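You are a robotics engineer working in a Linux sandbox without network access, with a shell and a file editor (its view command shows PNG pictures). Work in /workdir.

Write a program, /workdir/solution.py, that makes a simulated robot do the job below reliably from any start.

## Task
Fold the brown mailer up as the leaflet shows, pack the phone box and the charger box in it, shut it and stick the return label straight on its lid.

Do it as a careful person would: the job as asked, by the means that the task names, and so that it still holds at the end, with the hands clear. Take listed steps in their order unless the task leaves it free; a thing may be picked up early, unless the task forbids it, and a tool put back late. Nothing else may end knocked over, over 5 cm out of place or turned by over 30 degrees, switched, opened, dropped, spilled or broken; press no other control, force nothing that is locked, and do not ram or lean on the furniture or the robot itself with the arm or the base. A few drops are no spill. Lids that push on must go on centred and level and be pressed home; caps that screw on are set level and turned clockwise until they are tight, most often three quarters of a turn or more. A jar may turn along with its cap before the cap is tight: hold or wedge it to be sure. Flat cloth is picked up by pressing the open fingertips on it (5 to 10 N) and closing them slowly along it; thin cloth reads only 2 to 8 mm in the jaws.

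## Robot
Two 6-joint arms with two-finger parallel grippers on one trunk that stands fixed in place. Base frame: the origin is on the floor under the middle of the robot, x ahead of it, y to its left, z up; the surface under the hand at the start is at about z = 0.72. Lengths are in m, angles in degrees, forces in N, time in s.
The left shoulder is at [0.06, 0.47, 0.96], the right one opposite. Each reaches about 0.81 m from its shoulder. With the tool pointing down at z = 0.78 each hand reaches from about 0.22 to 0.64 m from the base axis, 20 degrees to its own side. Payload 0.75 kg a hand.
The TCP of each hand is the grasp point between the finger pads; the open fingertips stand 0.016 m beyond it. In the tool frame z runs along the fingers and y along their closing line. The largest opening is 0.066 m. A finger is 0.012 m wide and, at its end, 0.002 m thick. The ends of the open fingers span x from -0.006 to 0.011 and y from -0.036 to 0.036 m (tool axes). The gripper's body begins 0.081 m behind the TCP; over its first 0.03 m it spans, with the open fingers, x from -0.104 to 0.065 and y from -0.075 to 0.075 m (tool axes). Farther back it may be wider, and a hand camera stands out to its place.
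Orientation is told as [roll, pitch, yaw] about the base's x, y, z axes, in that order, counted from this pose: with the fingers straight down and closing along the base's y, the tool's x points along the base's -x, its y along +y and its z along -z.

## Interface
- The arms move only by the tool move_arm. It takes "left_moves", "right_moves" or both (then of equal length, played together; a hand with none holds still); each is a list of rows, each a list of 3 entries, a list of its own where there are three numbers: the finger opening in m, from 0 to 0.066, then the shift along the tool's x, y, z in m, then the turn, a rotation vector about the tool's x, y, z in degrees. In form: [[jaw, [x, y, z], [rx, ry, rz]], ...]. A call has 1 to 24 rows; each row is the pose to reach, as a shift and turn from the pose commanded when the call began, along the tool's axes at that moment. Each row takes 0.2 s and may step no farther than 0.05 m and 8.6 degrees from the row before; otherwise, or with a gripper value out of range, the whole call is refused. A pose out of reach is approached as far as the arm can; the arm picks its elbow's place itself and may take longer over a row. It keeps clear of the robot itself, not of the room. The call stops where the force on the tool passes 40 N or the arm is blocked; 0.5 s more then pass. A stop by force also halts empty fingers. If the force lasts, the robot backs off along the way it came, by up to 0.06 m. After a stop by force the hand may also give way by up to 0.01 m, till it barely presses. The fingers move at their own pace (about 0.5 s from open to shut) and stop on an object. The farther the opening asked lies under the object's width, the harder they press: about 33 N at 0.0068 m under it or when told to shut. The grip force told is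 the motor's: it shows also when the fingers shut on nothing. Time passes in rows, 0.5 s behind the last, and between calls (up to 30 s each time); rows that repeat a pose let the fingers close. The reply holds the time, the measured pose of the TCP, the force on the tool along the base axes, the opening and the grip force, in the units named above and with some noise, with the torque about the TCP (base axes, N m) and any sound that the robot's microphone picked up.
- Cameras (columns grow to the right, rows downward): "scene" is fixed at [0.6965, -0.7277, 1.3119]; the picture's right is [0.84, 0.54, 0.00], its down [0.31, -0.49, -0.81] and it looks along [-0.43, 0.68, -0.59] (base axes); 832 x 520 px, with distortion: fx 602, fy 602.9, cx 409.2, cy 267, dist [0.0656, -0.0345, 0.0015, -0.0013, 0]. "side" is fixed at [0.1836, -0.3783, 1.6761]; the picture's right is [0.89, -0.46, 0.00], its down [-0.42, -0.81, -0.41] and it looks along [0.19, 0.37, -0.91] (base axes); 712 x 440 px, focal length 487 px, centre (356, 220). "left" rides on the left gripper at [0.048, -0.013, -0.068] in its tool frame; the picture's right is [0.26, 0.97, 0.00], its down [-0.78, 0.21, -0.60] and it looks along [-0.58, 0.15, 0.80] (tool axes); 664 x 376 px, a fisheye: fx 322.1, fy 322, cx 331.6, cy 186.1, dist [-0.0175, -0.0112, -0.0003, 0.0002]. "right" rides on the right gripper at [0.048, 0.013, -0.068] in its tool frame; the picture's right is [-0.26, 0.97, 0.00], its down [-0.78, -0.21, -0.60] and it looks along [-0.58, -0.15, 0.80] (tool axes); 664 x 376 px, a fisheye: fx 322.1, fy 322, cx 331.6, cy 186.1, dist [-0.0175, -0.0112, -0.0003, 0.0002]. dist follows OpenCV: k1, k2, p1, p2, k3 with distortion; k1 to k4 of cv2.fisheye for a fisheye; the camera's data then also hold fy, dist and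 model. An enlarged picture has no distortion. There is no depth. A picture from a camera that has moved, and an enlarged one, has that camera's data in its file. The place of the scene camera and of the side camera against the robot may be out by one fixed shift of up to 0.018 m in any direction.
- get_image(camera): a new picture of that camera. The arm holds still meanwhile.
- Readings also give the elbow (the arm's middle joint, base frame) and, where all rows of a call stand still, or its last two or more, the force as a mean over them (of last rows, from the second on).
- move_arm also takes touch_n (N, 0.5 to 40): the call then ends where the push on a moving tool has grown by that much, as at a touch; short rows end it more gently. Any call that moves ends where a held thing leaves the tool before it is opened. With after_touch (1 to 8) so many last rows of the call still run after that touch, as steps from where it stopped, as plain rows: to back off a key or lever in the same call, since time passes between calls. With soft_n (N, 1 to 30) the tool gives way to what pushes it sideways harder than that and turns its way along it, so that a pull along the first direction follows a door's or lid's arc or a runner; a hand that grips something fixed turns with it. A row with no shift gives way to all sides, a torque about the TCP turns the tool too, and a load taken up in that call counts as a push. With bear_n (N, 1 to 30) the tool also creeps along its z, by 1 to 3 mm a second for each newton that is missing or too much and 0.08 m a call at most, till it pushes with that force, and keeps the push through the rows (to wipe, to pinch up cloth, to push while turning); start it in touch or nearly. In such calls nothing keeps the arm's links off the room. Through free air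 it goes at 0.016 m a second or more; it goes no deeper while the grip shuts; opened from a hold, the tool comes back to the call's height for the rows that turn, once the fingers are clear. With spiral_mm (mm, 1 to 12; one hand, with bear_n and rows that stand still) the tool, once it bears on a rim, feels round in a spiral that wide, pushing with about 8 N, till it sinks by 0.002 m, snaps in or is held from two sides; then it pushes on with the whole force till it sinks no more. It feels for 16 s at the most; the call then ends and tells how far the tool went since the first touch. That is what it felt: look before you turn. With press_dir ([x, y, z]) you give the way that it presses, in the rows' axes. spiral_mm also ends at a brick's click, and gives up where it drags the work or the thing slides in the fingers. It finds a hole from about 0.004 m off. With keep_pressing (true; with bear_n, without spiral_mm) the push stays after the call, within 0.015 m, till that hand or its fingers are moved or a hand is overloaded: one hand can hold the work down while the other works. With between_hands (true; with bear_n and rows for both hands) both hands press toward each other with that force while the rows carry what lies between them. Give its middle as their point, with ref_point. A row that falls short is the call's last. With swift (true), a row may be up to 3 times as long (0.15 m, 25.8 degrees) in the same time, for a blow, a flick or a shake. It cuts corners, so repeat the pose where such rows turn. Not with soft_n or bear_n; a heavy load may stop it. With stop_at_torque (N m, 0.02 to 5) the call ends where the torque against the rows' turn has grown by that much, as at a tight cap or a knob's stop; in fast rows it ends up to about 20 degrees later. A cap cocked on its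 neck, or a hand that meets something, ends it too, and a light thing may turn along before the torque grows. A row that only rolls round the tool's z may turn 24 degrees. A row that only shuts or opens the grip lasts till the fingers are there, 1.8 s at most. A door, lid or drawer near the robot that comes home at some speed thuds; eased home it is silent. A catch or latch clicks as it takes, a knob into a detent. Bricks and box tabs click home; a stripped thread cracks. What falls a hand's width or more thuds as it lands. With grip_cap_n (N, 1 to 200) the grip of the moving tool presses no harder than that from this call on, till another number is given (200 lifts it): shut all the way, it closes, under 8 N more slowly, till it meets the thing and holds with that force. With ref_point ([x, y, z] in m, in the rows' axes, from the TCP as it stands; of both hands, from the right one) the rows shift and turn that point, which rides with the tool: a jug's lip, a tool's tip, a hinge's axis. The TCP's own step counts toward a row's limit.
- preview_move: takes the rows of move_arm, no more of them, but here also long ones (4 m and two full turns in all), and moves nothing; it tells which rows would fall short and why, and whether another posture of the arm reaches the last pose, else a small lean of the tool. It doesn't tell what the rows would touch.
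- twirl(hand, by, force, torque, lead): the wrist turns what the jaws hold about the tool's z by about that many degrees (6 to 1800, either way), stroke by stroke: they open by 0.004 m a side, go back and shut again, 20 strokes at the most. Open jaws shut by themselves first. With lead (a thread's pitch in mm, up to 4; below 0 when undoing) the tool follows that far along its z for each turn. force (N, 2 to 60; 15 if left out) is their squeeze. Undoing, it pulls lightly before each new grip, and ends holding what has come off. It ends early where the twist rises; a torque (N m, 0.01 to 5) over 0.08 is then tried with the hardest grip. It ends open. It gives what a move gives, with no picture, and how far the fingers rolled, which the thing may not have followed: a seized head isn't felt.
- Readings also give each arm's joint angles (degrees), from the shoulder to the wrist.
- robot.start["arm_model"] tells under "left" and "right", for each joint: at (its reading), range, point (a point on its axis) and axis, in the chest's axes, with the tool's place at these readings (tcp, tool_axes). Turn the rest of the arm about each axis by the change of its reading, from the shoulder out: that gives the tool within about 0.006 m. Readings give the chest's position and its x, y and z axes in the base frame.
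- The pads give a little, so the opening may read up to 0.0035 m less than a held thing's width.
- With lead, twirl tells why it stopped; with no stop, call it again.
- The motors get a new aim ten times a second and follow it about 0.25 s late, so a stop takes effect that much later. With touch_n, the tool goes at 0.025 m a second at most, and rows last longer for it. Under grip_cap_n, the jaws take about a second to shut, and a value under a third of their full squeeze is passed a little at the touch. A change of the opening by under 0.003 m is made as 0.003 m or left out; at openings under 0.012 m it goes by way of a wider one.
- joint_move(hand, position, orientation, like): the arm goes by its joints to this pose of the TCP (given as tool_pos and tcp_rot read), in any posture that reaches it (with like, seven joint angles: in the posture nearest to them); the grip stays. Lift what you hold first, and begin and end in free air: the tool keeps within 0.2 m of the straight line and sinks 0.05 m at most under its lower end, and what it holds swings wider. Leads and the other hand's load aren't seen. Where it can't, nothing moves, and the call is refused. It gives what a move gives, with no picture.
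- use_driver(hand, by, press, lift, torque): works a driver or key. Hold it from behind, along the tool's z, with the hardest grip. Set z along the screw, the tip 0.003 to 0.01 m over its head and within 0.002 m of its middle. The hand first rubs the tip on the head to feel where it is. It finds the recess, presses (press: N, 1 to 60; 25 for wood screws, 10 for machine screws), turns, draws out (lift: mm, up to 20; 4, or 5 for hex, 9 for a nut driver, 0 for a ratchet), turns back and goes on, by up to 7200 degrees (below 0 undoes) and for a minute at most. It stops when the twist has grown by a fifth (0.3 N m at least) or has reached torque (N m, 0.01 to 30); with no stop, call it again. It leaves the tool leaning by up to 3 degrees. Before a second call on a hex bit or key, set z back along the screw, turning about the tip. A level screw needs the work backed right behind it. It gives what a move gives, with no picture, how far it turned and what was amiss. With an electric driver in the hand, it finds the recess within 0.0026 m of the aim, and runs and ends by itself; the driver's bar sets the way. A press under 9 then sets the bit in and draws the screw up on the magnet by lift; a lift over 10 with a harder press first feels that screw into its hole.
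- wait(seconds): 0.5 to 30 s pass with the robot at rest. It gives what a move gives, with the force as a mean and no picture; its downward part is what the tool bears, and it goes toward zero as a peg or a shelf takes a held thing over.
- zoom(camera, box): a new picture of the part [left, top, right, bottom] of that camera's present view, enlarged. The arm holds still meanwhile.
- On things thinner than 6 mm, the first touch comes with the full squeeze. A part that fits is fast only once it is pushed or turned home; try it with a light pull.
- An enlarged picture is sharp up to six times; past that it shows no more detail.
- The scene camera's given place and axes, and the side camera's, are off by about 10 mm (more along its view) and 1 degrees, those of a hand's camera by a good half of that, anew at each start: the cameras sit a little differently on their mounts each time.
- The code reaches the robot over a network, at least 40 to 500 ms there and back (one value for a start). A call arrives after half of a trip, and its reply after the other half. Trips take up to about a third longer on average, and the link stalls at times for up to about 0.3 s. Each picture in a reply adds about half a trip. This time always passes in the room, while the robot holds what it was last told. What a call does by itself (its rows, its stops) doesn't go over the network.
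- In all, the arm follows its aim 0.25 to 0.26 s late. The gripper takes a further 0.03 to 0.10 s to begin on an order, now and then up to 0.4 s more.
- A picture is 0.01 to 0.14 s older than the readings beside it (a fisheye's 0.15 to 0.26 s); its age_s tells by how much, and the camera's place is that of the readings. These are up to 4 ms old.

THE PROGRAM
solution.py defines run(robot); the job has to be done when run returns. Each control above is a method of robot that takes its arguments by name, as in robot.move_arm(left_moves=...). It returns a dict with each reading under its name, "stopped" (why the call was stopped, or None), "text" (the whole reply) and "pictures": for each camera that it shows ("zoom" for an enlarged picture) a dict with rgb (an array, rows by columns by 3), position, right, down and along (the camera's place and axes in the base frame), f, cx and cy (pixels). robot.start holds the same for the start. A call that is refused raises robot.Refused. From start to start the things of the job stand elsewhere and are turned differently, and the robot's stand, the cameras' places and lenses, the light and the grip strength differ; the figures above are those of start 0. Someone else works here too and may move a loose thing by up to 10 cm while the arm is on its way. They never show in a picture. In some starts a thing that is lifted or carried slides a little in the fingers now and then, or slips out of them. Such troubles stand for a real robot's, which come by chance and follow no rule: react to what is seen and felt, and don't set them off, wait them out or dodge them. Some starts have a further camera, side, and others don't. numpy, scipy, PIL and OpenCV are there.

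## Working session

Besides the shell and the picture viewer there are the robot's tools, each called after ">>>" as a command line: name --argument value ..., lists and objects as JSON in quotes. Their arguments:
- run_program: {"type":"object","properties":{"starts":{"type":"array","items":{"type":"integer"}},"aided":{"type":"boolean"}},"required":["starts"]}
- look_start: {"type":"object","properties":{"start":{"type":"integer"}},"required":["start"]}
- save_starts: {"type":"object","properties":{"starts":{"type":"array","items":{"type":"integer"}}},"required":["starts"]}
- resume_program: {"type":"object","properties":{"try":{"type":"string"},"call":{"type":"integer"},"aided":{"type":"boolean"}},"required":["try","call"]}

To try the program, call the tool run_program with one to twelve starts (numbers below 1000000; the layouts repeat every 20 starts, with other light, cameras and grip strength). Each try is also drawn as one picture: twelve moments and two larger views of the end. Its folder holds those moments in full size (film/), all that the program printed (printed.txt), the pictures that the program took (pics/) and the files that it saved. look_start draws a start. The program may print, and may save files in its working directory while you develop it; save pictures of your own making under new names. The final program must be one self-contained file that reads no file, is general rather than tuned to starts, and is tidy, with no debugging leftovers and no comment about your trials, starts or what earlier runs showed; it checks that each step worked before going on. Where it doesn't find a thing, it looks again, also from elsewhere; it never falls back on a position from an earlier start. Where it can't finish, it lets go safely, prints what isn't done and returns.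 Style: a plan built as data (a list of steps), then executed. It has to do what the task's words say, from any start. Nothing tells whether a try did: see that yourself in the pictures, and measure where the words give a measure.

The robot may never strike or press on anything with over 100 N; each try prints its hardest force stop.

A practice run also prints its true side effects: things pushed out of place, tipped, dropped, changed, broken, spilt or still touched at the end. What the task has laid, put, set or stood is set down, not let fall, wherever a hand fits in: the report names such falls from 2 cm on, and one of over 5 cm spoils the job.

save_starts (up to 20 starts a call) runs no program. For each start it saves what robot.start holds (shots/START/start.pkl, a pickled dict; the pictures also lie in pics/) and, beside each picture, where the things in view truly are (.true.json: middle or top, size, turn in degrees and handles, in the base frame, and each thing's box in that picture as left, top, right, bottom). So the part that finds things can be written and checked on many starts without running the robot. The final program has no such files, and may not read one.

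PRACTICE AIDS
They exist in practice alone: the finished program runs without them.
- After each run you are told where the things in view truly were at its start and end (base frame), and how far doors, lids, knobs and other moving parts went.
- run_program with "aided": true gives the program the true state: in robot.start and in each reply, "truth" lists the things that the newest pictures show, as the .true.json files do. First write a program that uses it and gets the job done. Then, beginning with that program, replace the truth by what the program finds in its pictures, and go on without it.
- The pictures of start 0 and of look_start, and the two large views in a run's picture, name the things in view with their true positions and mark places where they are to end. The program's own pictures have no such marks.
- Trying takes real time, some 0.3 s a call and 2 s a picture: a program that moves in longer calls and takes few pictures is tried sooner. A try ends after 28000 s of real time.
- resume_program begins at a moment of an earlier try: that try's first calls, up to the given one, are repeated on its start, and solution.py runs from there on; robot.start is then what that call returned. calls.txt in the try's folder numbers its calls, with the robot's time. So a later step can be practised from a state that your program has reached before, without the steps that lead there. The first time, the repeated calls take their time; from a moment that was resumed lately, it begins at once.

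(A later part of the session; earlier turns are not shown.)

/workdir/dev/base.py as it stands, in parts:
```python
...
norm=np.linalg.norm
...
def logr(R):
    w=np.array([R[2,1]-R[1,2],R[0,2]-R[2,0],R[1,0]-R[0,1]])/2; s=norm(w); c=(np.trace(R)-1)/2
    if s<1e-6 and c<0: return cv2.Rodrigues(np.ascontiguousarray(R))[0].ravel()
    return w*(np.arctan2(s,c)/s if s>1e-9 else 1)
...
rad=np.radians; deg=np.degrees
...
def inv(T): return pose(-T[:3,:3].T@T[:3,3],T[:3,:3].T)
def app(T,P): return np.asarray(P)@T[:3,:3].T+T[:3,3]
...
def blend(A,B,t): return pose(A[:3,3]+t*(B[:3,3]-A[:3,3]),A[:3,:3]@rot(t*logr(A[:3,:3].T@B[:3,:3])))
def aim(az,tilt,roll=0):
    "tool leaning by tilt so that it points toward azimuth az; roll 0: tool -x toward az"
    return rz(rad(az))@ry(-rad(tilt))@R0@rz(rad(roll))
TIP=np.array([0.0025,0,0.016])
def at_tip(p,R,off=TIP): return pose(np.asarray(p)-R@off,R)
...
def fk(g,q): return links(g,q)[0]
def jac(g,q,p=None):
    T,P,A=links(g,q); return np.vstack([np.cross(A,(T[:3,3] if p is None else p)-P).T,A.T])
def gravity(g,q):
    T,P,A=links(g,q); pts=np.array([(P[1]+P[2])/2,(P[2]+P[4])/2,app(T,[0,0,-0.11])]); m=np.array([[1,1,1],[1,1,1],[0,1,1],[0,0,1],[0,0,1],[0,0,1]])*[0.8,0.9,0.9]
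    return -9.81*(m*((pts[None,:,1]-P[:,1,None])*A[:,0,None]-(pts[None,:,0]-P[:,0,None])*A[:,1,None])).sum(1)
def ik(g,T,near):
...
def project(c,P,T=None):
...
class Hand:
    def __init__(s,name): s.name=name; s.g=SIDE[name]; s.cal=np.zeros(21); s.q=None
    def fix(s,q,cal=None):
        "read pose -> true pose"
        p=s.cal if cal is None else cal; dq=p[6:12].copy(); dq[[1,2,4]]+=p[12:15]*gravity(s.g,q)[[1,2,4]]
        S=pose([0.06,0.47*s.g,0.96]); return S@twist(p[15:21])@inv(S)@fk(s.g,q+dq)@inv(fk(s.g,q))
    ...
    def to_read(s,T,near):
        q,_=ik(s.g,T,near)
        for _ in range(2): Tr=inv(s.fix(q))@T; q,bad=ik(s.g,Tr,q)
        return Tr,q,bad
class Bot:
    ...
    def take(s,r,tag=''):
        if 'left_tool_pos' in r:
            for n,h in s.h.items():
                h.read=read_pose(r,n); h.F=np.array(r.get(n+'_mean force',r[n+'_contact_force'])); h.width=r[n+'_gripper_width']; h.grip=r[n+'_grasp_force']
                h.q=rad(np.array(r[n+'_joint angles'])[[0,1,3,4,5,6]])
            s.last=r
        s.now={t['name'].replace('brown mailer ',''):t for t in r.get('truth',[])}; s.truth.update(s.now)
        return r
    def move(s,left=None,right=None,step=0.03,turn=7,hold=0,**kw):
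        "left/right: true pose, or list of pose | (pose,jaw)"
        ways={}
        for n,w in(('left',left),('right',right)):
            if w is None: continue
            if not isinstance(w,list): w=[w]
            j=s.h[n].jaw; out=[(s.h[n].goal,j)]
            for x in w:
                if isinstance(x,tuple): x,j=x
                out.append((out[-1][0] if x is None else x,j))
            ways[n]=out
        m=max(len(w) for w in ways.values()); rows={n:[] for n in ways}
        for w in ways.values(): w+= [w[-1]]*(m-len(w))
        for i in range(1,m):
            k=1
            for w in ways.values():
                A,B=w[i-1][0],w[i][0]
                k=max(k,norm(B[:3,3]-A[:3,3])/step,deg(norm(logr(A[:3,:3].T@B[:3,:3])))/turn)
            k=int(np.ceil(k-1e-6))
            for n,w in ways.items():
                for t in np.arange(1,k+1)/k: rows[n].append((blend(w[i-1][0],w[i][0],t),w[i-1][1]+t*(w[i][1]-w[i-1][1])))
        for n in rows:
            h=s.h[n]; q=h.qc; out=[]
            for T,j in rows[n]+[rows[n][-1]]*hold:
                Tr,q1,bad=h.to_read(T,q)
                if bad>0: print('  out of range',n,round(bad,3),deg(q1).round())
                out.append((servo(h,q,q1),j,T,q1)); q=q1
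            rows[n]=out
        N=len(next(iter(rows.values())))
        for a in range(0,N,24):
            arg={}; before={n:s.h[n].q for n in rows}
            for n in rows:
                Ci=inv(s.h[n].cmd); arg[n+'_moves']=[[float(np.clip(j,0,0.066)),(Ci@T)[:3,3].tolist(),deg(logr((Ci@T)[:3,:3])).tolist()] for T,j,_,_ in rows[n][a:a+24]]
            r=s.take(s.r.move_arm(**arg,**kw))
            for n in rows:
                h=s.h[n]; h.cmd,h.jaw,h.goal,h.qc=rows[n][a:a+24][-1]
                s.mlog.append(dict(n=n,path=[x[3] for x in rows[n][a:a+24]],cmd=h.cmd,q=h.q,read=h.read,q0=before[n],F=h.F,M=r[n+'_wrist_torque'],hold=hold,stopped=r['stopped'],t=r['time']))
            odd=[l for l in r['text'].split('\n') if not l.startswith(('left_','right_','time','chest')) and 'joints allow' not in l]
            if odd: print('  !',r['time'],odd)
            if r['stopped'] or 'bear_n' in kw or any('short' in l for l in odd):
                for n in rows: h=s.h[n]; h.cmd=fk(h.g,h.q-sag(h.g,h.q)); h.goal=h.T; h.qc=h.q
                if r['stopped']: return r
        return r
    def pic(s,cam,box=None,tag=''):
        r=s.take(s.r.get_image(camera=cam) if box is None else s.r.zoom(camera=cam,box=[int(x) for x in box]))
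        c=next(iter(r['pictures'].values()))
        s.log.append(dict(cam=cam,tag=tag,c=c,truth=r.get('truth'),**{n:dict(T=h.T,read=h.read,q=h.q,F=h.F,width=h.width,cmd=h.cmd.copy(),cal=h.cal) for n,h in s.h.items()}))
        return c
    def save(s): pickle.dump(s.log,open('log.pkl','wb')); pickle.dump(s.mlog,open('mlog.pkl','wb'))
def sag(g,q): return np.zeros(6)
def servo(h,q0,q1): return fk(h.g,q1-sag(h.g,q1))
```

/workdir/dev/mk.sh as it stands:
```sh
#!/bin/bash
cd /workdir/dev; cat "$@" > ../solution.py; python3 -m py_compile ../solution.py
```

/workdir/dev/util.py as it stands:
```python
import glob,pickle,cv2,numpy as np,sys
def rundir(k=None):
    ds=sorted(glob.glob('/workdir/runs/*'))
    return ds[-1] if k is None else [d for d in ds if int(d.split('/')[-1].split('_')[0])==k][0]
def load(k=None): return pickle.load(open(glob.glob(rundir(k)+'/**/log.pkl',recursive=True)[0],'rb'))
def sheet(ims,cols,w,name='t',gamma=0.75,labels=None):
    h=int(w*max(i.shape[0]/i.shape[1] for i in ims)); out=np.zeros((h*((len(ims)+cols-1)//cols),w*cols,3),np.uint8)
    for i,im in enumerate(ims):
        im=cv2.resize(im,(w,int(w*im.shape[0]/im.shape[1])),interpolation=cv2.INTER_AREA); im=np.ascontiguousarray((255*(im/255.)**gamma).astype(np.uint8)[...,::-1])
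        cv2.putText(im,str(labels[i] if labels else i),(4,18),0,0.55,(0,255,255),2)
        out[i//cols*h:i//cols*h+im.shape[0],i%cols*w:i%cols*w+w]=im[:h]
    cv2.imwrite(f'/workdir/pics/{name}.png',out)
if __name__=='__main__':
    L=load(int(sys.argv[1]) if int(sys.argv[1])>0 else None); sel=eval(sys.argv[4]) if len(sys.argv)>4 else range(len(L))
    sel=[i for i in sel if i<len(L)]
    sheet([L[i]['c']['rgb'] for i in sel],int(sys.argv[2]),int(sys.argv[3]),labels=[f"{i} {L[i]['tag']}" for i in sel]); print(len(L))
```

```bash
cd /workdir/dev; python3 - <<'E'
s=open('base.py').read()
s=s[:s.index('def sag(g,q)')]+'''DEAD=rad([0.25,0.67,0.45,0.15,0.12,0.3])
def sag(g,q): return rad([0,0.14,0.14,0,0.1,0])*gravity(g,q)
def servo(h,q0,q1):
    h.side=np.clip(h.side+(q1-q0)/rad(0.15),-1,1)
    return fk(h.g,q1-sag(h.g,q1)+DEAD*h.side+h.trim)
'''
s=s.replace("s.q=None","s.q=None; s.side=np.zeros(6); s.trim=np.zeros(6)")
s=s.replace("if bad>0: print('  out of range',n,round(bad,3),deg(q1).round())","if bad>0: raise ValueError(f'out of range {n} {bad:.3f} {deg(q1).round()}')")
s=s.replace("'time','chest')","'time','chest','stops so')")
s=s.replace("h.cmd=fk(h.g,h.q-sag(h.g,h.q)); h.goal=h.T; h.qc=h.q\n","h.cmd=h.read.copy(); h.goal=h.T; h.qc=h.q\n")
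s=s.replace("    def pic(s","""    def settle(s,*names,tol=0.0012,tries=3):
        for _ in range(tries):
            todo={}
            for n in names:
                h=s.h[n]
                if norm(app(h.T,TIP)-app(h.goal,TIP))<tol: continue
                e=h.qc-ik(h.g,h.read,h.q)[0]; big=np.abs(e)>rad(0.06); same=np.sign(e)*h.side>0.5
                h.trim=h.trim+np.clip(e*np.where(same,0.9,0.4),-0.015,0.015)*big; h.side=np.where(big,np.sign(e),h.side); todo[n]=h.goal
            if not todo: return
            s.move(**todo,hold=1)
    def jmove(s,**goal):
        "move in joint space; goal: pose or (pose,jaw)"
        ways={}
        for n,x in goal.items():
            h=s.h[n]; T,j=x if isinstance(x,tuple) else(x,h.jaw); near=h.qc.copy(); near[3:]=[0,1.,0]
            q=best_q(h,T); ways[n]=(h.qc,q,h.jaw,j)
        k=int(max(max(np.abs(w[1]-w[0]).max()/rad(5),2) for w in ways.values()))
        path={n:[(s.h[n].fix(q)@fk(s.h[n].g,q),w[2]+t*(w[3]-w[2])) for t in np.arange(1,k+1)/k for q in[w[0]+t*(w[1]-w[0])]] for n,w in ways.items()}
        return s.move(**path,step=0.04,turn=7.5,hold=1)
    def pic(s""")
s+='''def best_q(h,T):
    q=h.to_read(T,np.array([0.9,0.5,1.5,0,1.,0]))[1]
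    if q[4]<0: q[3:]=[q[3]-np.pi*np.sign(q[3]),-q[4],q[5]-np.pi*np.sign(q[5])]
    return q
def low_tip(R,jaw): return TIP+[0,-np.sign(R[2,1])*(jaw/2+0.001),0]
'''
open('base.py','w').write(s)
E
cat > exp.py <<'E'
def restore(robot,path):
    b=Bot(robot); d=pickle.load(open(path,'rb'))
    for n,h in b.h.items(): h.cal=d['cal'][n]; h.goal=h.T
    return b,d['B']
def ang(b,*names): return {n:b.truth[n]['now'] for n in(names or b.now) if 'now' in b.truth.get(n,{}) and(names or abs(b.truth[n]['now'])>1)}
def zoomat(b,p,r,tag='',cam='scene'):
    sc=b.cams[cam]; u=project(sc,p); k=r*sc['f']/norm(p-sc['position']); H,W=sc['rgb'].shape[:2]
    return b.pic(cam,[max(0,u[0]-k*1.6),max(0,u[1]-k),min(W,u[0]+k*1.6),min(H,u[1]+k)],tag)
def tipmm(b,n,B,off=TIP): return (app(inv(B),app(b.h[n].T,off))*1e3).round(1)
def guard(f):
    def run(robot):
        st={}
        try: f(robot,st)
        except Exception as e:
            import traceback; print(traceback.format_exc()[-700:])
        if 'b' in st: st['b'].save()
    return run
E
cat > e3.py <<'E'
@guard
def run(robot,st):
    b,B=restore(robot,'/workdir/runs/007_start19/cal.pkl'); st['b']=b
    b.cams={c:b.pic(c) for c in('scene','side')}
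    Rb=B[:3,:3]; P=lambda u,v,z:app(B,np.array([u,v,z])/1e3)
    Rh=Rb@aim(75,25,0); R=Rb@aim(-90,52,-90); J=0.04; off=low_tip(R,J)
    b.jmove(right=(at_tip(P(20,-20,40),Rh),0),left=(at_tip(P(80,160,40),R,off),J)); print(deg(b.h['left'].q).round())
    b.move(right=at_tip(P(20,-20,-6),Rh),left=at_tip(P(80,158,12),R,off),step=0.01,hold=1); print(tipmm(b,'left',B,off))
    b.settle('left'); print(tipmm(b,'left',B,off),b.h['right'].F)
    for v,z in((156,-2),(150,-2),(146,-2),(142,-1),(140,3),(138,8),(135,14)):
        b.move(left=at_tip(P(80,v,z),R,off),step=0.003,hold=1); b.pic('left',tag=f'{v} {z}'); print(v,z,tipmm(b,'left',B,off),b.h['left'].F,ang(b))
        zoomat(b,P(80,140,5),0.05)
E
./mk.sh base.py model.py calib.py exp.py e3.py
```

```text
(no output)
```

>>> resume_program --try "007_start19" --call 32 --aided true

```text
start 19: the program ran to its end; ended at 80 s after 27 calls; force stops 0; side effects: pa box is still touched; pa box left back ear is still touched; picture: runs/008_start19/film.png
truly, at the start (base frame, m): brown mailer middle [0.336, -0.048, 0.721], turned -86.0 degrees; phone box middle [0.507, 0.196, 0.729], turned 116.0 degrees; brown mailer inside top [0.34, -0.048, 0.723], turned -86.0 degrees; charger box middle [0.275, 0.219, 0.729], turned -125.0 degrees; return label middle [0.404, -0.301, 0.795], turned -118.0 degrees; brown mailer right outer wall middle [0.345, -0.176, 0.721], turned to -0.0 degrees (shut 90.0, open 0.0); brown mailer right front ear middle [0.26, -0.173, 0.721], turned to -0.0 degrees (shut 90.0, open 0.0); brown mailer right wall top middle [0.347, -0.209, 0.721], turned to 0.0 degrees (shut 90.0, open 0.0); brown mailer front wall middle [0.251, -0.054, 0.721], turned to 0.0 degrees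 (shut 90.0, open 0.0); brown mailer right back ear middle [0.429, -0.162, 0.721], turned to 0.0 degrees (shut 90.0, open 0.0); brown mailer back wall middle [0.422, -0.043, 0.721], turned to -0.0 degrees (shut 90.0, open 0.0); brown mailer left wall top middle [0.326, 0.112, 0.721], turned to 0.0 degrees (shut 90.0, open 0.0); brown mailer left outer wall middle [0.328, 0.08, 0.721], turned to -0.0 degrees (shut 90.0, open 0.0); brown mailer left inner wall middle [0.324, 0.145, 0.721], turned to 0.0 degrees (shut 90.0, open 0.0); brown mailer right inner wall middle [0.349, -0.241, 0.721], turned to 0.0 degrees (shut 90.0, open 0.0); brown mailer left back ear middle [0.413, 0.077, 0.721], turned to 0.0 degrees (shut 90.0, open 0.0)
truly, at the end (base frame, m): brown mailer middle [0.341, -0.044, 0.721], turned -88.0 degrees; phone box middle [0.507, 0.196, 0.729], turned 116.0 degrees; brown mailer inside top [0.345, -0.044, 0.723], turned -88.0 degrees; charger box middle [0.275, 0.219, 0.729], turned -125.0 degrees; return label middle [0.404, -0.301, 0.795], turned -118.0 degrees; brown mailer left back ear middle [0.421, 0.079, 0.724], turned to 6.6 degrees (shut 90.0, open 0.0); brown mailer back wall middle [0.427, -0.04, 0.721], turned to 0.0 degrees (shut 90.0, open 0.0); brown mailer left wall top middle [0.335, 0.117, 0.722], turned to -0.0 degrees (shut 90.0, open 0.0); brown mailer left outer wall middle [0.336, 0.084, 0.721], turned to 0.0 degrees (shut 90.0, open 0.0); brown mailer left lid wing middle [0.508, 0.072, 0.722], turned to -0.0 degrees (shut 90.0, open 0.0); brown mailer left inner wall middle [0.333, 0.149, 0.722], turned to -0.0 degrees (shut 90.0, open 0.0); brown mailer right outer wall middle [0.347, -0.172, 0.722], turned to 0.0 degrees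 (shut 90.0, open 0.0); brown mailer right back ear middle [0.431, -0.16, 0.722], turned to 0.0 degrees (shut 90.0, open 0.0); brown mailer front wall middle [0.256, -0.047, 0.722], turned to 0.1 degrees (shut 90.0, open 0.0); brown mailer right wall top middle [0.348, -0.205, 0.722], turned to -0.0 degrees (shut 90.0, open 0.0); brown mailer right front ear middle [0.262, -0.167, 0.722], turned to 0.0 degrees (shut 90.0, open 0.0)
truly, parts that move: brown mailer right outer wall turns from 90 (shut) to 0 (open) degrees: -0 at the start, -0 to -0 on the way, 0 at the end; brown mailer right front ear turns from 90 (shut) to 0 (open) degrees: -0 at the start, -0 to -0 on the way, 0 at the end; brown mailer right wall top turns from 90 (shut) to 0 (open) degrees: 0 at the start, 0 to 0 on the way, -0 at the end; brown mailer front wall turns from 90 (shut) to 0 (open) degrees: 0 at the start, 0 to 0.1 on the way, 0.1 at the end; brown mailer right back ear turns from 90 (shut) to 0 (open) degrees: 0 at the start, 0 to 0 on the way, 0 at the end; brown mailer back wall turns from 90 (shut) to 0 (open) degrees: -0 at the start, -0 to -0 on the way, 0 at the end; brown mailer left wall top turns from 90 (shut) to 0 (open) degrees: 0 at the start, 0 to 0 on the way, -0 at the end; brown mailer left outer wall turns from 90 (shut) to 0 (open) degrees: -0 at the start, -0 to -0 on the way, 0 at the end
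[ 30.  38. 109.  91.  42. -49.]
[ 85.3 159.1  11.9]
[ 79.9 158.   11.3] [-4.6 -5.2 10.3]
156 -2 [ 81.6 154.5   0.8] [-4.7  3.9  7.2] {}
150 -2 [ 84.9 151.3   0.8] [-3.8  6.9  6. ] {}
146 -2 [ 87.6 150.5   0.8] [-4.5  8.   6.8] {}
142 -1 [ 89.5 149.7   0.9] [-4.2  7.9  7. ] {}
140 3 [ 89.1 149.3   0.7] [-0.7  5.7 -2.3] {}
138 8 [ 89.2 149.2   3. ] [ 0.2  5.5 -3.4] {'left back ear': 2.2}
135 14 [ 90.3 148.2   7.6] [ 0.7  8.4 -3.3] {'left back ear': 6.5}
```

```bash
cd /workdir/dev; python3 util.py 0 3 520 "[0,6,7,14,15,13]"
```

```text
16
```

View /workdir/pics/t.png

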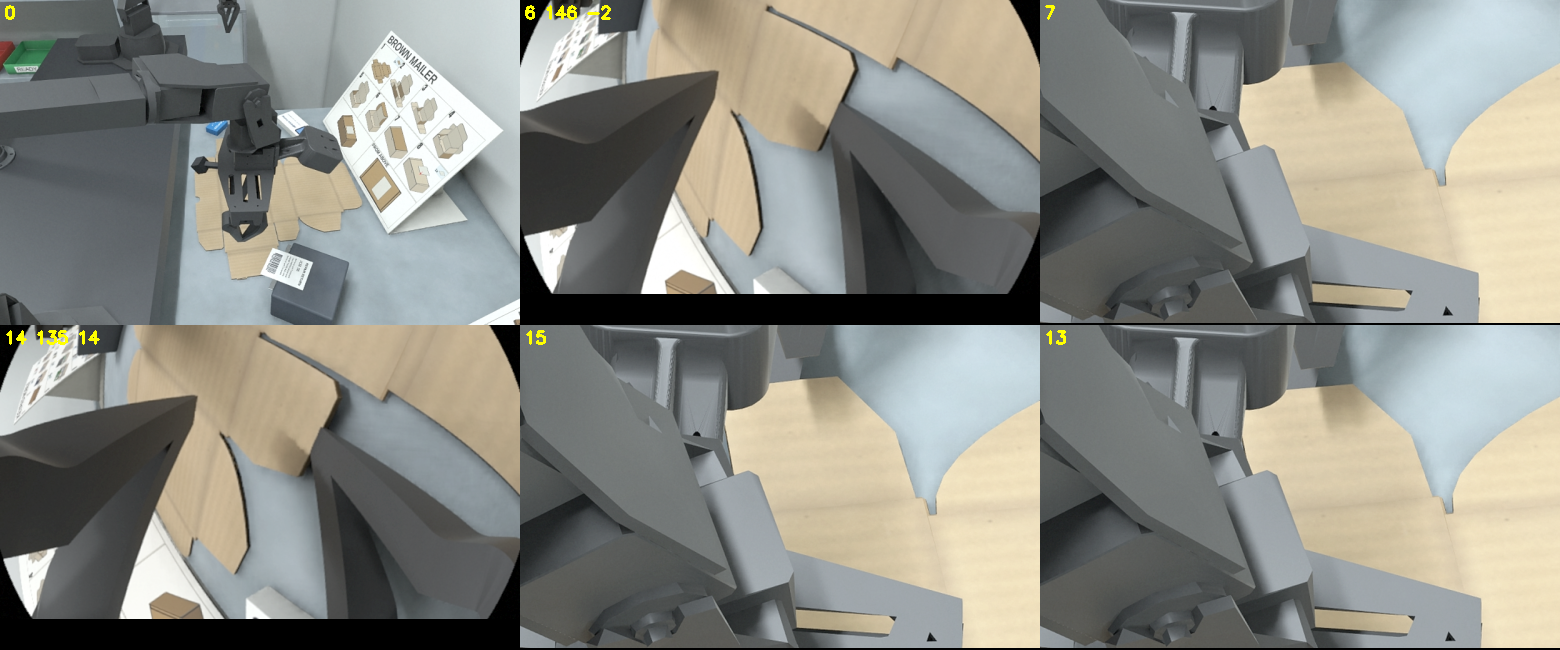

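```bash
cd /workdir/dev; python3 - <<'E'
s=open('base.py').read()
s=s.replace("def servo(h,q0,q1):","STIFF=np.array([60,245,220,12,37,12.])\ndef servo(h,q0,q1,push):")
s=s.replace("    return fk(h.g,q1-sag(h.g,q1)+DEAD*h.side+h.trim)","""    give=jac(h.g,q1,app(fk(h.g,q1),TIP))[:3].T@push/STIFF if push.any() else 0
    return fk(h.g,q1-sag(h.g,q1)+DEAD*h.side+h.trim+give)""")
s=s.replace("s.trim=np.zeros(6)","s.trim=np.zeros(6); s.push=np.zeros(3)")
a=s.index("        ways={}\n        for n,w in(('left'"); e=s.index("        N=len(next")
s=s[:a]+'''        ways={}
        for n,w in(('left',left),('right',right)):
            if w is None: continue
            if not isinstance(w,list): w=[w]
            h=s.h[n]; out=[(h.goal,h.jaw,h.push)]
            for x in w:
                x=(x if isinstance(x,tuple) else(x,))+(None,None)
                out.append(tuple(o if v is None else np.asarray(v,float) for o,v in zip(out[-1],x)))
            ways[n]=out
        m=max(len(w) for w in ways.values()); rows={n:[] for n in ways}
        for w in ways.values(): w+= [w[-1]]*(m-len(w))
        for i in range(1,m):
            k=1
            for w in ways.values():
                A,B=w[i-1][0],w[i][0]
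                k=max(k,norm(B[:3,3]-A[:3,3])/step,deg(norm(logr(A[:3,:3].T@B[:3,:3])))/turn,norm(w[i][2]-w[i-1][2])/4)
            k=int(np.ceil(k-1e-6))
            for n,w in ways.items():
                for t in np.arange(1,k+1)/k: rows[n].append((blend(w[i-1][0],w[i][0],t),)+tuple(w[i-1][j]+t*(w[i][j]-w[i-1][j]) for j in(1,2)))
        for n in rows:
            h=s.h[n]; q=h.qc; out=[]
            for T,j,f in rows[n]+[rows[n][-1]]*hold:
                Tr,q1,bad=h.to_read(T,q)
                if bad>0: raise ValueError(f'out of range {n} {bad:.3f} {deg(q1).round()}')
                out.append((servo(h,q,q1,f),j,T,q1,f)); q=q1
            rows[n]=out
'''+s[e:]
s=s.replace("for T,j,_,_ in rows","for T,j,*_ in rows").replace("h.cmd,h.jaw,h.goal,h.qc=rows","h.cmd,h.jaw,h.goal,h.qc,h.push=rows")
s=s.replace("h.cmd=h.read.copy(); h.goal=h.T; h.qc=h.q\n","h.cmd=h.read.copy(); h.goal=h.T; h.qc=h.q; h.push=np.zeros(3)\n")
s=s.replace("step=0.04,turn=7.5,hold=1","step=0.03,turn=6.5,hold=1")
open('base.py','w').write(s)
E
cat > e3.py <<'E'
@guard
def run(robot,st):
    b,B=restore(robot,'/workdir/runs/007_start19/cal.pkl'); st['b']=b
    b.cams={c:b.pic(c) for c in('scene','side')}
    Rb=B[:3,:3]; P=lambda u,v,z:app(B,np.array([u,v,z])/1e3)
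    Rh=Rb@aim(75,25,0); R=Rb@aim(-90,52,-90); J=0.0; off=low_tip(R,J)
    b.jmove(right=(at_tip(P(20,-30,40),Rh),0),left=(at_tip(P(80,160,40),R,off),J))
    b.move(right=at_tip(P(20,-30,10),Rh),left=at_tip(P(80,156,12),R,off),step=0.01,hold=1); b.settle('left','right'); print(tipmm(b,'right',B))
    b.move(right=[at_tip(P(20,-30,1),Rh),(None,None,[0,0,-10])],left=at_tip(P(80,154,-1),R,off),step=0.004,hold=1); print(tipmm(b,'right',B),b.h['right'].F)
    def rep(t): b.pic('left',tag=t); a=ang(b); print(t,tipmm(b,'left',B,off),b.h['left'].F,a,b.truth['brown mailer']['centre'])
    b.move(left=[at_tip(P(80,146,-1),R,off),(None,None,Rb@[0,-3,0])],step=0.003,hold=1); rep('contact')
    arc=lambda a,r:(80,94.9+r*np.cos(rad(a))+2*np.sin(rad(a)),r*np.sin(rad(a))-2*np.cos(rad(a)))
    b.move(left=[at_tip(P(*arc(a,51)),R,off) for a in(5,10,15,20,25)],step=0.004,hold=1); rep('lift25')
    b.move(left=[(at_tip(P(80,140,8),R,off),None,[0,0,0])],step=0.004,hold=1); rep('under')
    last=10
    for A in(45,70,90,110,135,160):
        Rt=lambda a:Rb@aim(-90,np.interp(a,[60,160],[52,15]),-90)
        b.move(left=[at_tip(P(*arc(a,38)),Rt(a),off) for a in np.linspace(last,A,8)],step=0.008,hold=2); rep(f'at {A}')
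        last=max(10,A-70)
        b.move(left=[at_tip(P(*arc(a,40)),Rt(a),off) for a in np.linspace(A,last,8)],step=0.008,hold=2); rep(f'back {last}')
    b.take(robot.wait(seconds=10)); rep('10s'); b.take(robot.wait(seconds=30)); rep('40s')
E
./mk.sh base.py model.py calib.py exp.py e3.py
```

```text
(no output)
```

>>> resume_program --try "007_start19" --call 32 --aided true

```text
start 19: the program ran to its end; ended at 159 s after 42 calls; force stops 0; side effects: pa box is still touched; picture: runs/009_start19/film.png
truly, at the start (base frame, m): brown mailer middle [0.336, -0.048, 0.721], turned -86.0 degrees; phone box middle [0.507, 0.196, 0.729], turned 116.0 degrees; brown mailer inside top [0.34, -0.048, 0.723], turned -86.0 degrees; charger box middle [0.275, 0.219, 0.729], turned -125.0 degrees; return label middle [0.404, -0.301, 0.795], turned -118.0 degrees; brown mailer right outer wall middle [0.345, -0.176, 0.721], turned to -0.0 degrees (shut 90.0, open 0.0); brown mailer right front ear middle [0.26, -0.173, 0.721], turned to -0.0 degrees (shut 90.0, open 0.0); brown mailer right wall top middle [0.347, -0.209, 0.721], turned to 0.0 degrees (shut 90.0, open 0.0); brown mailer front wall middle [0.251, -0.054, 0.721], turned to 0.0 degrees (shut 90.0, open 0.0); brown mailer right back ear middle [0.429, -0.162, 0.721], turned to 0.0 degrees (shut 90.0, open 0.0); brown mailer back wall middle [0.422, -0.043, 0.721], turned to -0.0 degrees (shut 90.0, open 0.0); brown mailer left wall top middle [0.326, 0.112, 0.721], turned to 0.0 degrees (shut 90.0, open 0.0); brown mailer left outer wall middle [0.328, 0.08, 0.721], turned to -0.0 degrees (shut 90.0, open 0.0); brown mailer left inner wall middle [0.324, 0.145, 0.721],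 turned to 0.0 degrees (shut 90.0, open 0.0); brown mailer right inner wall middle [0.349, -0.241, 0.721], turned to 0.0 degrees (shut 90.0, open 0.0); brown mailer left back ear middle [0.413, 0.077, 0.721], turned to 0.0 degrees (shut 90.0, open 0.0)
truly, at the end (base frame, m): brown mailer middle [0.338, -0.045, 0.721], turned -86.0 degrees; phone box middle [0.507, 0.196, 0.729], turned 116.0 degrees; brown mailer inside top [0.342, -0.045, 0.723], turned -86.0 degrees; charger box middle [0.275, 0.219, 0.729], turned -125.0 degrees; return label middle [0.404, -0.301, 0.795], turned -118.0 degrees; brown mailer left back ear middle [0.415, 0.08, 0.722], turned to 0.0 degrees (shut 90.0, open 0.0); brown mailer back wall middle [0.424, -0.039, 0.721], turned to 0.0 degrees (shut 90.0, open 0.0); brown mailer right outer wall middle [0.347, -0.173, 0.722], turned to 0.0 degrees (shut 90.0, open 0.0); brown mailer left outer wall middle [0.33, 0.083, 0.721], turned to 0.0 degrees (shut 90.0, open 0.0); brown mailer left lid wing middle [0.502, 0.075, 0.722], turned to -0.0 degrees (shut 90.0, open 0.0); brown mailer right back ear middle [0.431, -0.159, 0.722], turned to 0.0 degrees (shut 90.0, open 0.0); brown mailer left wall top middle [0.328, 0.116, 0.722], turned to -0.0 degrees (shut 90.0, open 0.0); brown mailer front wall middle [0.253, -0.051, 0.722], turned to 0.0 degrees (shut 90.0, open 0.0); brown mailer right wall top middle [0.349, -0.205, 0.722], turned to -0.0 degrees (shut 90.0, open 0.0); brown mailer left inner wall middle [0.325, 0.148, 0.722], turned to -0.0 degrees (shut 90.0, open 0.0); brown mailer right front ear middle [0.262, -0.17, 0.722], turned to 0.0 degrees (shut 90.0, open 0.0)
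truly, parts that move: brown mailer right outer wall turns from 90 (shut) to 0 (open) degrees: -0 at the start, -0 to -0 on the way, 0 at the end; brown mailer right front ear turns from 90 (shut) to 0 (open) degrees: -0 at the start, -0 to -0 on the way, 0 at the end; brown mailer right wall top turns from 90 (shut) to 0 (open) degrees: 0 at the start, 0 to 0 on the way, -0 at the end; brown mailer front wall turns from 90 (shut) to 0 (open) degrees: 0 at the start, 0 to 0 on the way, 0 at the end; brown mailer right back ear turns from 90 (shut) to 0 (open) degrees: 0 at the start, 0 to 0 on the way, 0 at the end; brown mailer back wall turns from 90 (shut) to 0 (open) degrees: -0 at the start, -0 to -0 on the way, 0 at the end; brown mailer left wall top turns from 90 (shut) to 0 (open) degrees: 0 at the start, 0 to 0 on the way, -0 at the end; brown mailer left outer wall turns from 90 (shut) to 0 (open) degrees: -0 at the start, -0 to -0 on the way, 0 at the end
[ 19.5 -30.9   9.2]
[ 20.9 -28.5   4.8] [-2.2 -4.1 18.4]
contact [ 82.8 142.9   4. ] [-3.7  5.2  8.5] {} [0.338, -0.046, 0.721]
lift25 [ 74.4 135.8  20.8] [ 3.3 -1.8 -5.6] {} [0.338, -0.046, 0.721]
under [ 77.1 137.4   7.4] [-2.7  1.4  3.8] {} [0.338, -0.046, 0.721]
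at 45 [ 80.6 123.3  23.7] [-0.55  0.83 -3.31] {} [0.338, -0.046, 0.721]
back 10 [ 79.5 135.    4.5] [-2.2   0.91  2.3 ] {} [0.338, -0.046, 0.721]
at 70 [ 78.3 111.5  33. ] [-0.47  1.07 -3.37] {} [0.338, -0.046, 0.721]
back 10 [ 81.1 134.    4.8] [-1.36  0.44  2.6 ] {} [0.338, -0.045, 0.721]
at 90 [78.8 96.7 36.7] [-0.31  0.36 -2.75] {} [0.338, -0.045, 0.721]
back 20 [ 78.9 134.5  11.2] [ 0.33 -0.61  1.66] {} [0.338, -0.045, 0.721]
at 110 [78.7 84.6 36.5] [-3.65  3.63  1.88] {} [0.338, -0.045, 0.721]
back 40 [ 79.8 128.   22.6] [ 0.71 -1.09  1.74] {} [0.338, -0.045, 0.721]
at 135 [77.7 69.  28.8] [-4.15  4.5   1.9 ] {} [0.338, -0.045, 0.721]
back 65 [ 79.1 115.2  34.2] [ 0.72 -0.57  2.16] {} [0.338, -0.045, 0.721]
at 160 [78.  59.1 16.4] [-4.16  5.17  2.04] {} [0.338, -0.045, 0.721]
back 90 [79.8 97.5 39. ] [ 3.99 -3.55 -3.68] {} [0.338, -0.045, 0.721]
10s [79.5 98.1 40.5] [ 3.39 -3.01 -3.06] {} [0.338, -0.045, 0.721]
40s [79.9 97.8 43.7] [ 1.59 -1.46 -1.74] {} [0.338, -0.045, 0.721]
```

```bash
cd /workdir/dev; python3 - <<'E'
s=open('e3.py').read()
s=s.replace("b.move(right=[at_tip(P(20,-30,1),Rh),(None,None,[0,0,-10])],left=at_tip(P(80,154,-1),R,off),step=0.004,hold=1); print(tipmm(b,'right',B),b.h['right'].F)",
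"b.move(right=[at_tip(P(20,-30,4.5),Rh),(None,None,[0,0,-10])],left=[at_tip(P(80,154,0.8),R,off),(None,None,[0,0,-3])],step=0.004,hold=1); print(tipmm(b,'right',B),b.h['right'].F,tipmm(b,'left',B,off))")
s=s.replace("b.move(left=[at_tip(P(80,146,-1),R,off),(None,None,Rb@[0,-3,0])],step=0.003,hold=1); rep('contact')","b.move(left=[(at_tip(P(80,147,0.8),R,off),None,Rb@[0,-5,-3]),(None,None,Rb@[0,-4,0])],step=0.003,hold=1); rep('contact')")
s=s.replace("b.move(left=[(at_tip(P(80,140,8),R,off),None,[0,0,0])],step=0.004,hold=1); rep('under')","b.move(left=[(at_tip(P(80,141,19),R,off),None,[0,0,0]),at_tip(P(80,137,14),R,off)],step=0.004,hold=1); rep('under')")
s=s.replace("    last=10\n","    last=20\n    if b.truth['left back ear']['now']<3: return\n")
open('e3.py','w').write(s)
E
./mk.sh base.py model.py calib.py exp.py e3.py
```

```text
(no output)
```

>>> resume_program --try "007_start19" --call 32 --aided true

```text
start 19: the program ran to its end; ended at 75 s after 13 calls; force stops 0; side effects: pa box is still touched; picture: runs/010_start19/film.png
truly, at the start (base frame, m): brown mailer middle [0.336, -0.048, 0.721], turned -86.0 degrees; phone box middle [0.507, 0.196, 0.729], turned 116.0 degrees; brown mailer inside top [0.34, -0.048, 0.723], turned -86.0 degrees; charger box middle [0.275, 0.219, 0.729], turned -125.0 degrees; return label middle [0.404, -0.301, 0.795], turned -118.0 degrees; brown mailer right outer wall middle [0.345, -0.176, 0.721], turned to -0.0 degrees (shut 90.0, open 0.0); brown mailer right front ear middle [0.26, -0.173, 0.721], turned to -0.0 degrees (shut 90.0, open 0.0); brown mailer right wall top middle [0.347, -0.209, 0.721], turned to 0.0 degrees (shut 90.0, open 0.0); brown mailer front wall middle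 [0.251, -0.054, 0.721], turned to 0.0 degrees (shut 90.0, open 0.0); brown mailer right back ear middle [0.429, -0.162, 0.721], turned to 0.0 degrees (shut 90.0, open 0.0); brown mailer back wall middle [0.422, -0.043, 0.721], turned to -0.0 degrees (shut 90.0, open 0.0); brown mailer left wall top middle [0.326, 0.112, 0.721], turned to 0.0 degrees (shut 90.0, open 0.0); brown mailer left outer wall middle [0.328, 0.08, 0.721], turned to -0.0 degrees (shut 90.0, open 0.0); brown mailer left inner wall middle [0.324, 0.145, 0.721], turned to 0.0 degrees (shut 90.0, open 0.0); brown mailer right inner wall middle [0.349, -0.241, 0.721], turned to 0.0 degrees (shut 90.0, open 0.0); brown mailer left back ear middle [0.413, 0.077, 0.721], turned to 0.0 degrees (shut 90.0, open 0.0)
truly, at the end (base frame, m): brown mailer middle [0.336, -0.048, 0.721], turned -86.0 degrees; phone box middle [0.507, 0.196, 0.729], turned 116.0 degrees; brown mailer inside top [0.34, -0.048, 0.723], turned -86.0 degrees; charger box middle [0.275, 0.219, 0.729], turned -125.0 degrees; return label middle [0.404, -0.301, 0.795], turned -118.0 degrees; brown mailer left back ear middle [0.413, 0.077, 0.722], turned to 0.0 degrees (shut 90.0, open 0.0); brown mailer back wall middle [0.422, -0.043, 0.721], turned to 0.0 degrees (shut 90.0, open 0.0); brown mailer left wall top middle [0.326, 0.112, 0.722], turned to -0.0 degrees (shut 90.0, open 0.0); brown mailer left outer wall middle [0.328, 0.08, 0.721], turned to 0.0 degrees (shut 90.0, open 0.0); brown mailer left inner wall middle [0.324, 0.145, 0.722], turned to -0.0 degrees (shut 90.0, open 0.0); brown mailer right outer wall middle [0.345, -0.176, 0.721], turned to 0.0 degrees (shut 90.0, open 0.0); brown mailer left lid wing middle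 [0.5, 0.071, 0.722], turned to -0.0 degrees (shut 90.0, open 0.0); brown mailer right back ear middle [0.429, -0.162, 0.721], turned to 0.0 degrees (shut 90.0, open 0.0); brown mailer front wall middle [0.251, -0.054, 0.721], turned to 0.0 degrees (shut 90.0, open 0.0); brown mailer right wall top middle [0.347, -0.209, 0.722], turned to -0.0 degrees (shut 90.0, open 0.0); brown mailer right front ear middle [0.26, -0.173, 0.721], turned to 0.0 degrees (shut 90.0, open 0.0)
truly, parts that move: brown mailer right outer wall turns from 90 (shut) to 0 (open) degrees: -0 at the start, -0 to -0 on the way, 0 at the end; brown mailer right front ear turns from 90 (shut) to 0 (open) degrees: -0 at the start, -0 to -0 on the way, 0 at the end; brown mailer right wall top turns from 90 (shut) to 0 (open) degrees: 0 at the start, 0 to 0 on the way, -0 at the end; brown mailer front wall turns from 90 (shut) to 0 (open) degrees: 0 at the start, 0 to 0 on the way, 0 at the end; brown mailer right back ear turns from 90 (shut) to 0 (open) degrees: 0 at the start, 0 to 0 on the way, 0 at the end; brown mailer back wall turns from 90 (shut) to 0 (open) degrees: -0 at the start, -0 to -0 on the way, 0 at the end; brown mailer left wall top turns from 90 (shut) to 0 (open) degrees: 0 at the start, 0 to 0 on the way, -0 at the end; brown mailer left outer wall turns from 90 (shut) to 0 (open) degrees: -0 at the start, -0 to -0 on the way, 0 at the end
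[ 20.1 -29.8  10.1]
[ 21.  -29.3   5.1] [ 0.4  0.1 10.8] [ 80.6 153.1   1.7]
contact [ 74.3 135.9   5.2] [-2.1  1.6  3.3] {} [0.336, -0.048, 0.721]
lift25 [ 73.1 132.   22.4] [ 3.7 -2.4 -5.3] {} [0.336, -0.048, 0.721]
under [ 80.2 134.7  13.1] [-3.7  2.1  2.9] {} [0.336, -0.048, 0.721]
```

```bash
cd /workdir/dev; python3 - <<'E'
s=open('e3.py').read()
s=s.replace("aim(-90,52,-90); J=0.0;","aim(-90,42,-90); J=0.035;").replace("[60,160],[52,15]","[60,160],[42,10]")
s=s.replace("[0,0,-3])]","[0,0,-6])]").replace("Rb@[0,-5,-3])","Rb@[0,-7,-6])")
open('e3.py','w').write(s)
E
./mk.sh base.py model.py calib.py exp.py e3.py
```

```text
(no output)
```

>>> resume_program --try "007_start19" --call 32 --aided true

```text
start 19: the program ran to its end; ended at 163 s after 42 calls; force stops 0; side effects: pa box is still touched; picture: runs/011_start19/film.png
truly, at the start (base frame, m): brown mailer middle [0.336, -0.048, 0.721], turned -86.0 degrees; phone box middle [0.507, 0.196, 0.729], turned 116.0 degrees; brown mailer inside top [0.34, -0.048, 0.723], turned -86.0 degrees; charger box middle [0.275, 0.219, 0.729], turned -125.0 degrees; return label middle [0.404, -0.301, 0.795], turned -118.0 degrees; brown mailer right outer wall middle [0.345, -0.176, 0.721], turned to -0.0 degrees (shut 90.0, open 0.0); brown mailer right front ear middle [0.26, -0.173, 0.721], turned to -0.0 degrees (shut 90.0, open 0.0); brown mailer right wall top middle [0.347, -0.209, 0.721], turned to 0.0 degrees (shut 90.0, open 0.0); brown mailer front wall middle [0.251, -0.054, 0.721], turned to 0.0 degrees (shut 90.0, open 0.0); brown mailer right back ear middle [0.429, -0.162, 0.721], turned to 0.0 degrees (shut 90.0, open 0.0); brown mailer back wall middle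 [0.422, -0.043, 0.721], turned to -0.0 degrees (shut 90.0, open 0.0); brown mailer left wall top middle [0.326, 0.112, 0.721], turned to 0.0 degrees (shut 90.0, open 0.0); brown mailer left outer wall middle [0.328, 0.08, 0.721], turned to -0.0 degrees (shut 90.0, open 0.0); brown mailer left inner wall middle [0.324, 0.145, 0.721], turned to 0.0 degrees (shut 90.0, open 0.0); brown mailer right inner wall middle [0.349, -0.241, 0.721], turned to 0.0 degrees (shut 90.0, open 0.0); brown mailer left back ear middle [0.413, 0.077, 0.721], turned to 0.0 degrees (shut 90.0, open 0.0)
truly, at the end (base frame, m): brown mailer middle [0.34, -0.05, 0.721], turned -90.0 degrees; phone box middle [0.507, 0.196, 0.729], turned 116.0 degrees; brown mailer inside top [0.344, -0.05, 0.723], turned -90.0 degrees; charger box middle [0.275, 0.219, 0.729], turned -125.0 degrees; return label middle [0.404, -0.301, 0.795], turned -118.0 degrees; brown mailer left back ear middle [0.425, 0.07, 0.724], turned to 5.8 degrees (shut 90.0, open 0.0); brown mailer back wall middle [0.427, -0.05, 0.721], turned to 0.0 degrees (shut 90.0, open 0.0); brown mailer right outer wall middle [0.341, -0.178, 0.722], turned to 0.1 degrees (shut 90.0, open 0.0); brown mailer left outer wall middle [0.34, 0.078, 0.721], turned to 0.0 degrees (shut 90.0, open 0.0); brown mailer right back ear middle [0.426, -0.17, 0.722], turned to 0.0 degrees (shut 90.0, open 0.0); brown mailer front wall middle [0.255, -0.051, 0.722], turned to 0.1 degrees (shut 90.0, open 0.0); brown mailer left wall top middle [0.34, 0.111, 0.722], turned to -0.0 degrees (shut 90.0, open 0.0); brown mailer left lid wing middle [0.511, 0.059, 0.722], turned to -0.0 degrees (shut 90.0, open 0.0); brown mailer right wall top middle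 [0.341, -0.211, 0.722], turned to -0.0 degrees (shut 90.0, open 0.0); brown mailer right front ear middle [0.256, -0.17, 0.722], turned to 0.0 degrees (shut 90.0, open 0.0); brown mailer left inner wall middle [0.34, 0.143, 0.722], turned to -0.0 degrees (shut 90.0, open 0.0)
truly, parts that move: brown mailer right outer wall turns from 90 (shut) to 0 (open) degrees: -0 at the start, -0 to 0.2 on the way, 0.1 at the end; brown mailer right front ear turns from 90 (shut) to 0 (open) degrees: -0 at the start, -0 to -0 on the way, 0 at the end; brown mailer right wall top turns from 90 (shut) to 0 (open) degrees: 0 at the start, 0 to 0 on the way, -0 at the end; brown mailer front wall turns from 90 (shut) to 0 (open) degrees: 0 at the start, 0 to 0.1 on the way, 0.1 at the end; brown mailer right back ear turns from 90 (shut) to 0 (open) degrees: 0 at the start, 0 to 0 on the way, 0 at the end; brown mailer back wall turns from 90 (shut) to 0 (open) degrees: -0 at the start, -0 to -0 on the way, 0 at the end; brown mailer left wall top turns from 90 (shut) to 0 (open) degrees: 0 at the start, 0 to 0 on the way, -0 at the end; brown mailer left outer wall turns from 90 (shut) to 0 (open) degrees: -0 at the start, -0 to -0 on the way, 0 at the end
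[ 20.1 -30.4   9.7]
[ 19.5 -29.    5. ] [ 1.4  2.5 10.9] [ 80.  155.3   0.1]
contact [ 79.7 144.8   1.9] [-1.7  7.1  1.1] {} [0.337, -0.049, 0.721]
lift25 [ 80.2 138.9  22.9] [-0.6  4.8 -2.9] {'left back ear': 23.2} [0.338, -0.049, 0.721]
under [ 81.4 142.   11.6] [-4.6  7.6  4. ] {'left back ear': 10.0} [0.338, -0.05, 0.721]
at 45 [ 87.8 135.1  22.2] [-2.23  8.81 -0.99] {'left back ear': 22.3} [0.34, -0.05, 0.721]
back 10 [ 78.  135.1   4.1] [-1.29  0.74  2.87] {} [0.34, -0.051, 0.721]
at 70 [ 79.4 107.9  35.4] [-0.09  0.42 -3.2 ] {'left back ear': 5.8} [0.34, -0.051, 0.721]
back 10 [ 78.5 134.7   6.3] [ 0.33 -0.86  2.17] {'left back ear': 3.4} [0.34, -0.05, 0.721]
at 90 [79.1 96.2 40.4] [-3.95  4.06  1.72] {'left back ear': 5.7} [0.34, -0.05, 0.721]
back 20 [ 78.4 132.5  12.9] [ 0.95 -0.75  1.94] {'left back ear': 5.7} [0.34, -0.05, 0.721]
at 110 [80.6 81.9 38. ] [-4.1   4.35  1.34] {'left back ear': 5.7} [0.34, -0.05, 0.721]
back 40 [ 79.3 126.4  25.8] [-0.26 -0.87  1.48] {'left back ear': 5.7} [0.34, -0.05, 0.721]
at 135 [79.4 66.6 31.5] [-4.49  5.58  1.52] {'left back ear': 5.7} [0.34, -0.05, 0.721]
back 65 [ 79.6 112.9  35.7] [ 3.8  -3.78 -3.46] {'left back ear': 5.7} [0.34, -0.05, 0.721]
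at 160 [78.6 57.5 19.7] [-5.03  6.62  1.66] {'left back ear': 5.7} [0.34, -0.05, 0.721]
back 90 [79.6 96.4 40.5] [ 4.79 -4.45 -3.26] {'left back ear': 5.7} [0.34, -0.05, 0.721]
10s [79.8 97.  41.7] [ 3.54 -3.6  -2.55] {'left back ear': 5.7} [0.34, -0.05, 0.721]
40s [80.9 96.9 44.8] [ 1.64 -1.79 -1.52] {'left back ear': 5.8} [0.34, -0.05, 0.721]
```

```bash
cd /workdir/dev; python3 - <<'E'
s=open('e3.py').read()
a=s.index("    b.move(left=[at_tip(P(*arc(a,51))"); e=s.index("    last=20")
s=s[:a]+'''    rdl=lambda a:Rb@[0,-np.cos(rad(a)),-np.sin(rad(a))]
    edge=lambda a,r=52:(80,94.9+r*np.cos(rad(a)),1.2+r*np.sin(rad(a)))
    b.move(left=[(at_tip(P(*edge(a)),R,off),None,3*rdl(a)) for a in range(5,56,5)],step=0.005,hold=1); rep('lift55')
    b.move(left=[(at_tip(P(*edge(55,62)),R,off),None,[0,0,0]),at_tip(P(*edge(30,64)),R,off),at_tip(P(*edge(8,62)),R,off)],step=0.008,hold=1); rep('released')
    b.move(left=at_tip(P(*edge(8,40)),R,off),step=0.008)
'''+s[e:]
s=s.replace("last=20","last=8").replace("in(45,70,90,110,135,160)","in(70,90,110,135,160)")
open('e3.py','w').write(s)
E
./mk.sh base.py model.py calib.py exp.py e3.py
```

```text
(no output)
```

>>> resume_program --try "007_start19" --call 32 --aided true

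```text
start 19: the program ran to its end; ended at 79 s after 15 calls; force stops 0; side effects: pa box is still touched; picture: runs/012_start19/film.png
truly, at the start (base frame, m): brown mailer middle [0.336, -0.048, 0.721], turned -86.0 degrees; phone box middle [0.507, 0.196, 0.729], turned 116.0 degrees; brown mailer inside top [0.34, -0.048, 0.723], turned -86.0 degrees; charger box middle [0.275, 0.219, 0.729], turned -125.0 degrees; return label middle [0.404, -0.301, 0.795], turned -118.0 degrees; brown mailer right outer wall middle [0.345, -0.176, 0.721], turned to -0.0 degrees (shut 90.0, open 0.0); brown mailer right front ear middle [0.26, -0.173, 0.721], turned to -0.0 degrees (shut 90.0, open 0.0); brown mailer right wall top middle [0.347, -0.209, 0.721], turned to 0.0 degrees (shut 90.0, open 0.0); brown mailer front wall middle [0.251, -0.054, 0.721], turned to 0.0 degrees (shut 90.0, open 0.0); brown mailer right back ear middle [0.429, -0.162, 0.721], turned to 0.0 degrees (shut 90.0, open 0.0); brown mailer back wall middle [0.422, -0.043, 0.721], turned to -0.0 degrees (shut 90.0, open 0.0); brown mailer left wall top middle [0.326, 0.112, 0.721], turned to 0.0 degrees (shut 90.0, open 0.0); brown mailer left outer wall middle [0.328, 0.08, 0.721], turned to -0.0 degrees (shut 90.0, open 0.0); brown mailer left inner wall middle [0.324, 0.145, 0.721], turned to 0.0 degrees (shut 90.0, open 0.0); brown mailer right inner wall middle [0.349, -0.241, 0.721], turned to 0.0 degrees (shut 90.0, open 0.0); brown mailer left back ear middle [0.413, 0.077, 0.721], turned to 0.0 degrees (shut 90.0, open 0.0)
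truly, at the end (base frame, m): brown mailer middle [0.337, -0.049, 0.721], turned -87.0 degrees; phone box middle [0.507, 0.196, 0.729], turned 116.0 degrees; brown mailer inside top [0.341, -0.049, 0.723], turned -87.0 degrees; charger box middle [0.275, 0.219, 0.729], turned -125.0 degrees; return label middle [0.404, -0.301, 0.795], turned -118.0 degrees; brown mailer left back ear middle [0.414, 0.076, 0.722], turned to 0.0 degrees (shut 90.0, open 0.0); brown mailer back wall middle [0.423, -0.044, 0.722], turned to 0.0 degrees (shut 90.0, open 0.0); brown mailer left outer wall middle [0.329, 0.079, 0.722], turned to 0.0 degrees (shut 90.0, open 0.0); brown mailer left wall top middle [0.328, 0.112, 0.722], turned to -0.0 degrees (shut 90.0, open 0.0); brown mailer left lid wing middle [0.501, 0.069, 0.722], turned to 0.0 degrees (shut 90.0, open 0.0); brown mailer right outer wall middle [0.344, -0.177, 0.722], turned to 0.1 degrees (shut 90.0, open 0.0); brown mailer left inner wall middle [0.326, 0.144, 0.722], turned to -0.0 degrees (shut 90.0, open 0.0); brown mailer right back ear middle [0.428, -0.164, 0.722], turned to 0.0 degrees (shut 90.0, open 0.0); brown mailer front wall middle [0.251, -0.054, 0.722], turned to 0.1 degrees (shut 90.0, open 0.0); brown mailer right wall top middle [0.346, -0.21, 0.722], turned to -0.0 degrees (shut 90.0, open 0.0); brown mailer right front ear middle [0.259, -0.173, 0.722], turned to 0.0 degrees (shut 90.0, open 0.0)
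truly, parts that move: brown mailer right outer wall turns from 90 (shut) to 0 (open) degrees: -0 at the start, -0 to 0.1 on the way, 0.1 at the end; brown mailer right front ear turns from 90 (shut) to 0 (open) degrees: -0 at the start, -0 to -0 on the way, 0 at the end; brown mailer right wall top turns from 90 (shut) to 0 (open) degrees: 0 at the start, 0 to 0 on the way, -0 at the end; brown mailer front wall turns from 90 (shut) to 0 (open) degrees: 0 at the start, 0 to 0.1 on the way, 0.1 at the end; brown mailer right back ear turns from 90 (shut) to 0 (open) degrees: 0 at the start, 0 to 0 on the way, 0 at the end; brown mailer back wall turns from 90 (shut) to 0 (open) degrees: -0 at the start, -0 to -0 on the way, 0 at the end; brown mailer left wall top turns from 90 (shut) to 0 (open) degrees: 0 at the start, 0 to 0 on the way, -0 at the end; brown mailer left outer wall turns from 90 (shut) to 0 (open) degrees: -0 at the start, -0 to -0 on the way, 0 at the end
[ 19.1 -28.7  10.6]
[ 20.1 -27.9   5. ] [-0.4 -0.1 12.3] [ 82.  155.7   0.3]
contact [ 80.5 144.9   1.6] [-0.5  8.5  2.2] {} [0.337, -0.049, 0.721]
lift55 [ 74.4 122.2  41.1] [-0.3  0.9 -3.6] {} [0.337, -0.049, 0.721]
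released [ 79.1 156.1   9.3] [ 0.9 -0.9  2.3] {} [0.337, -0.049, 0.721]
```

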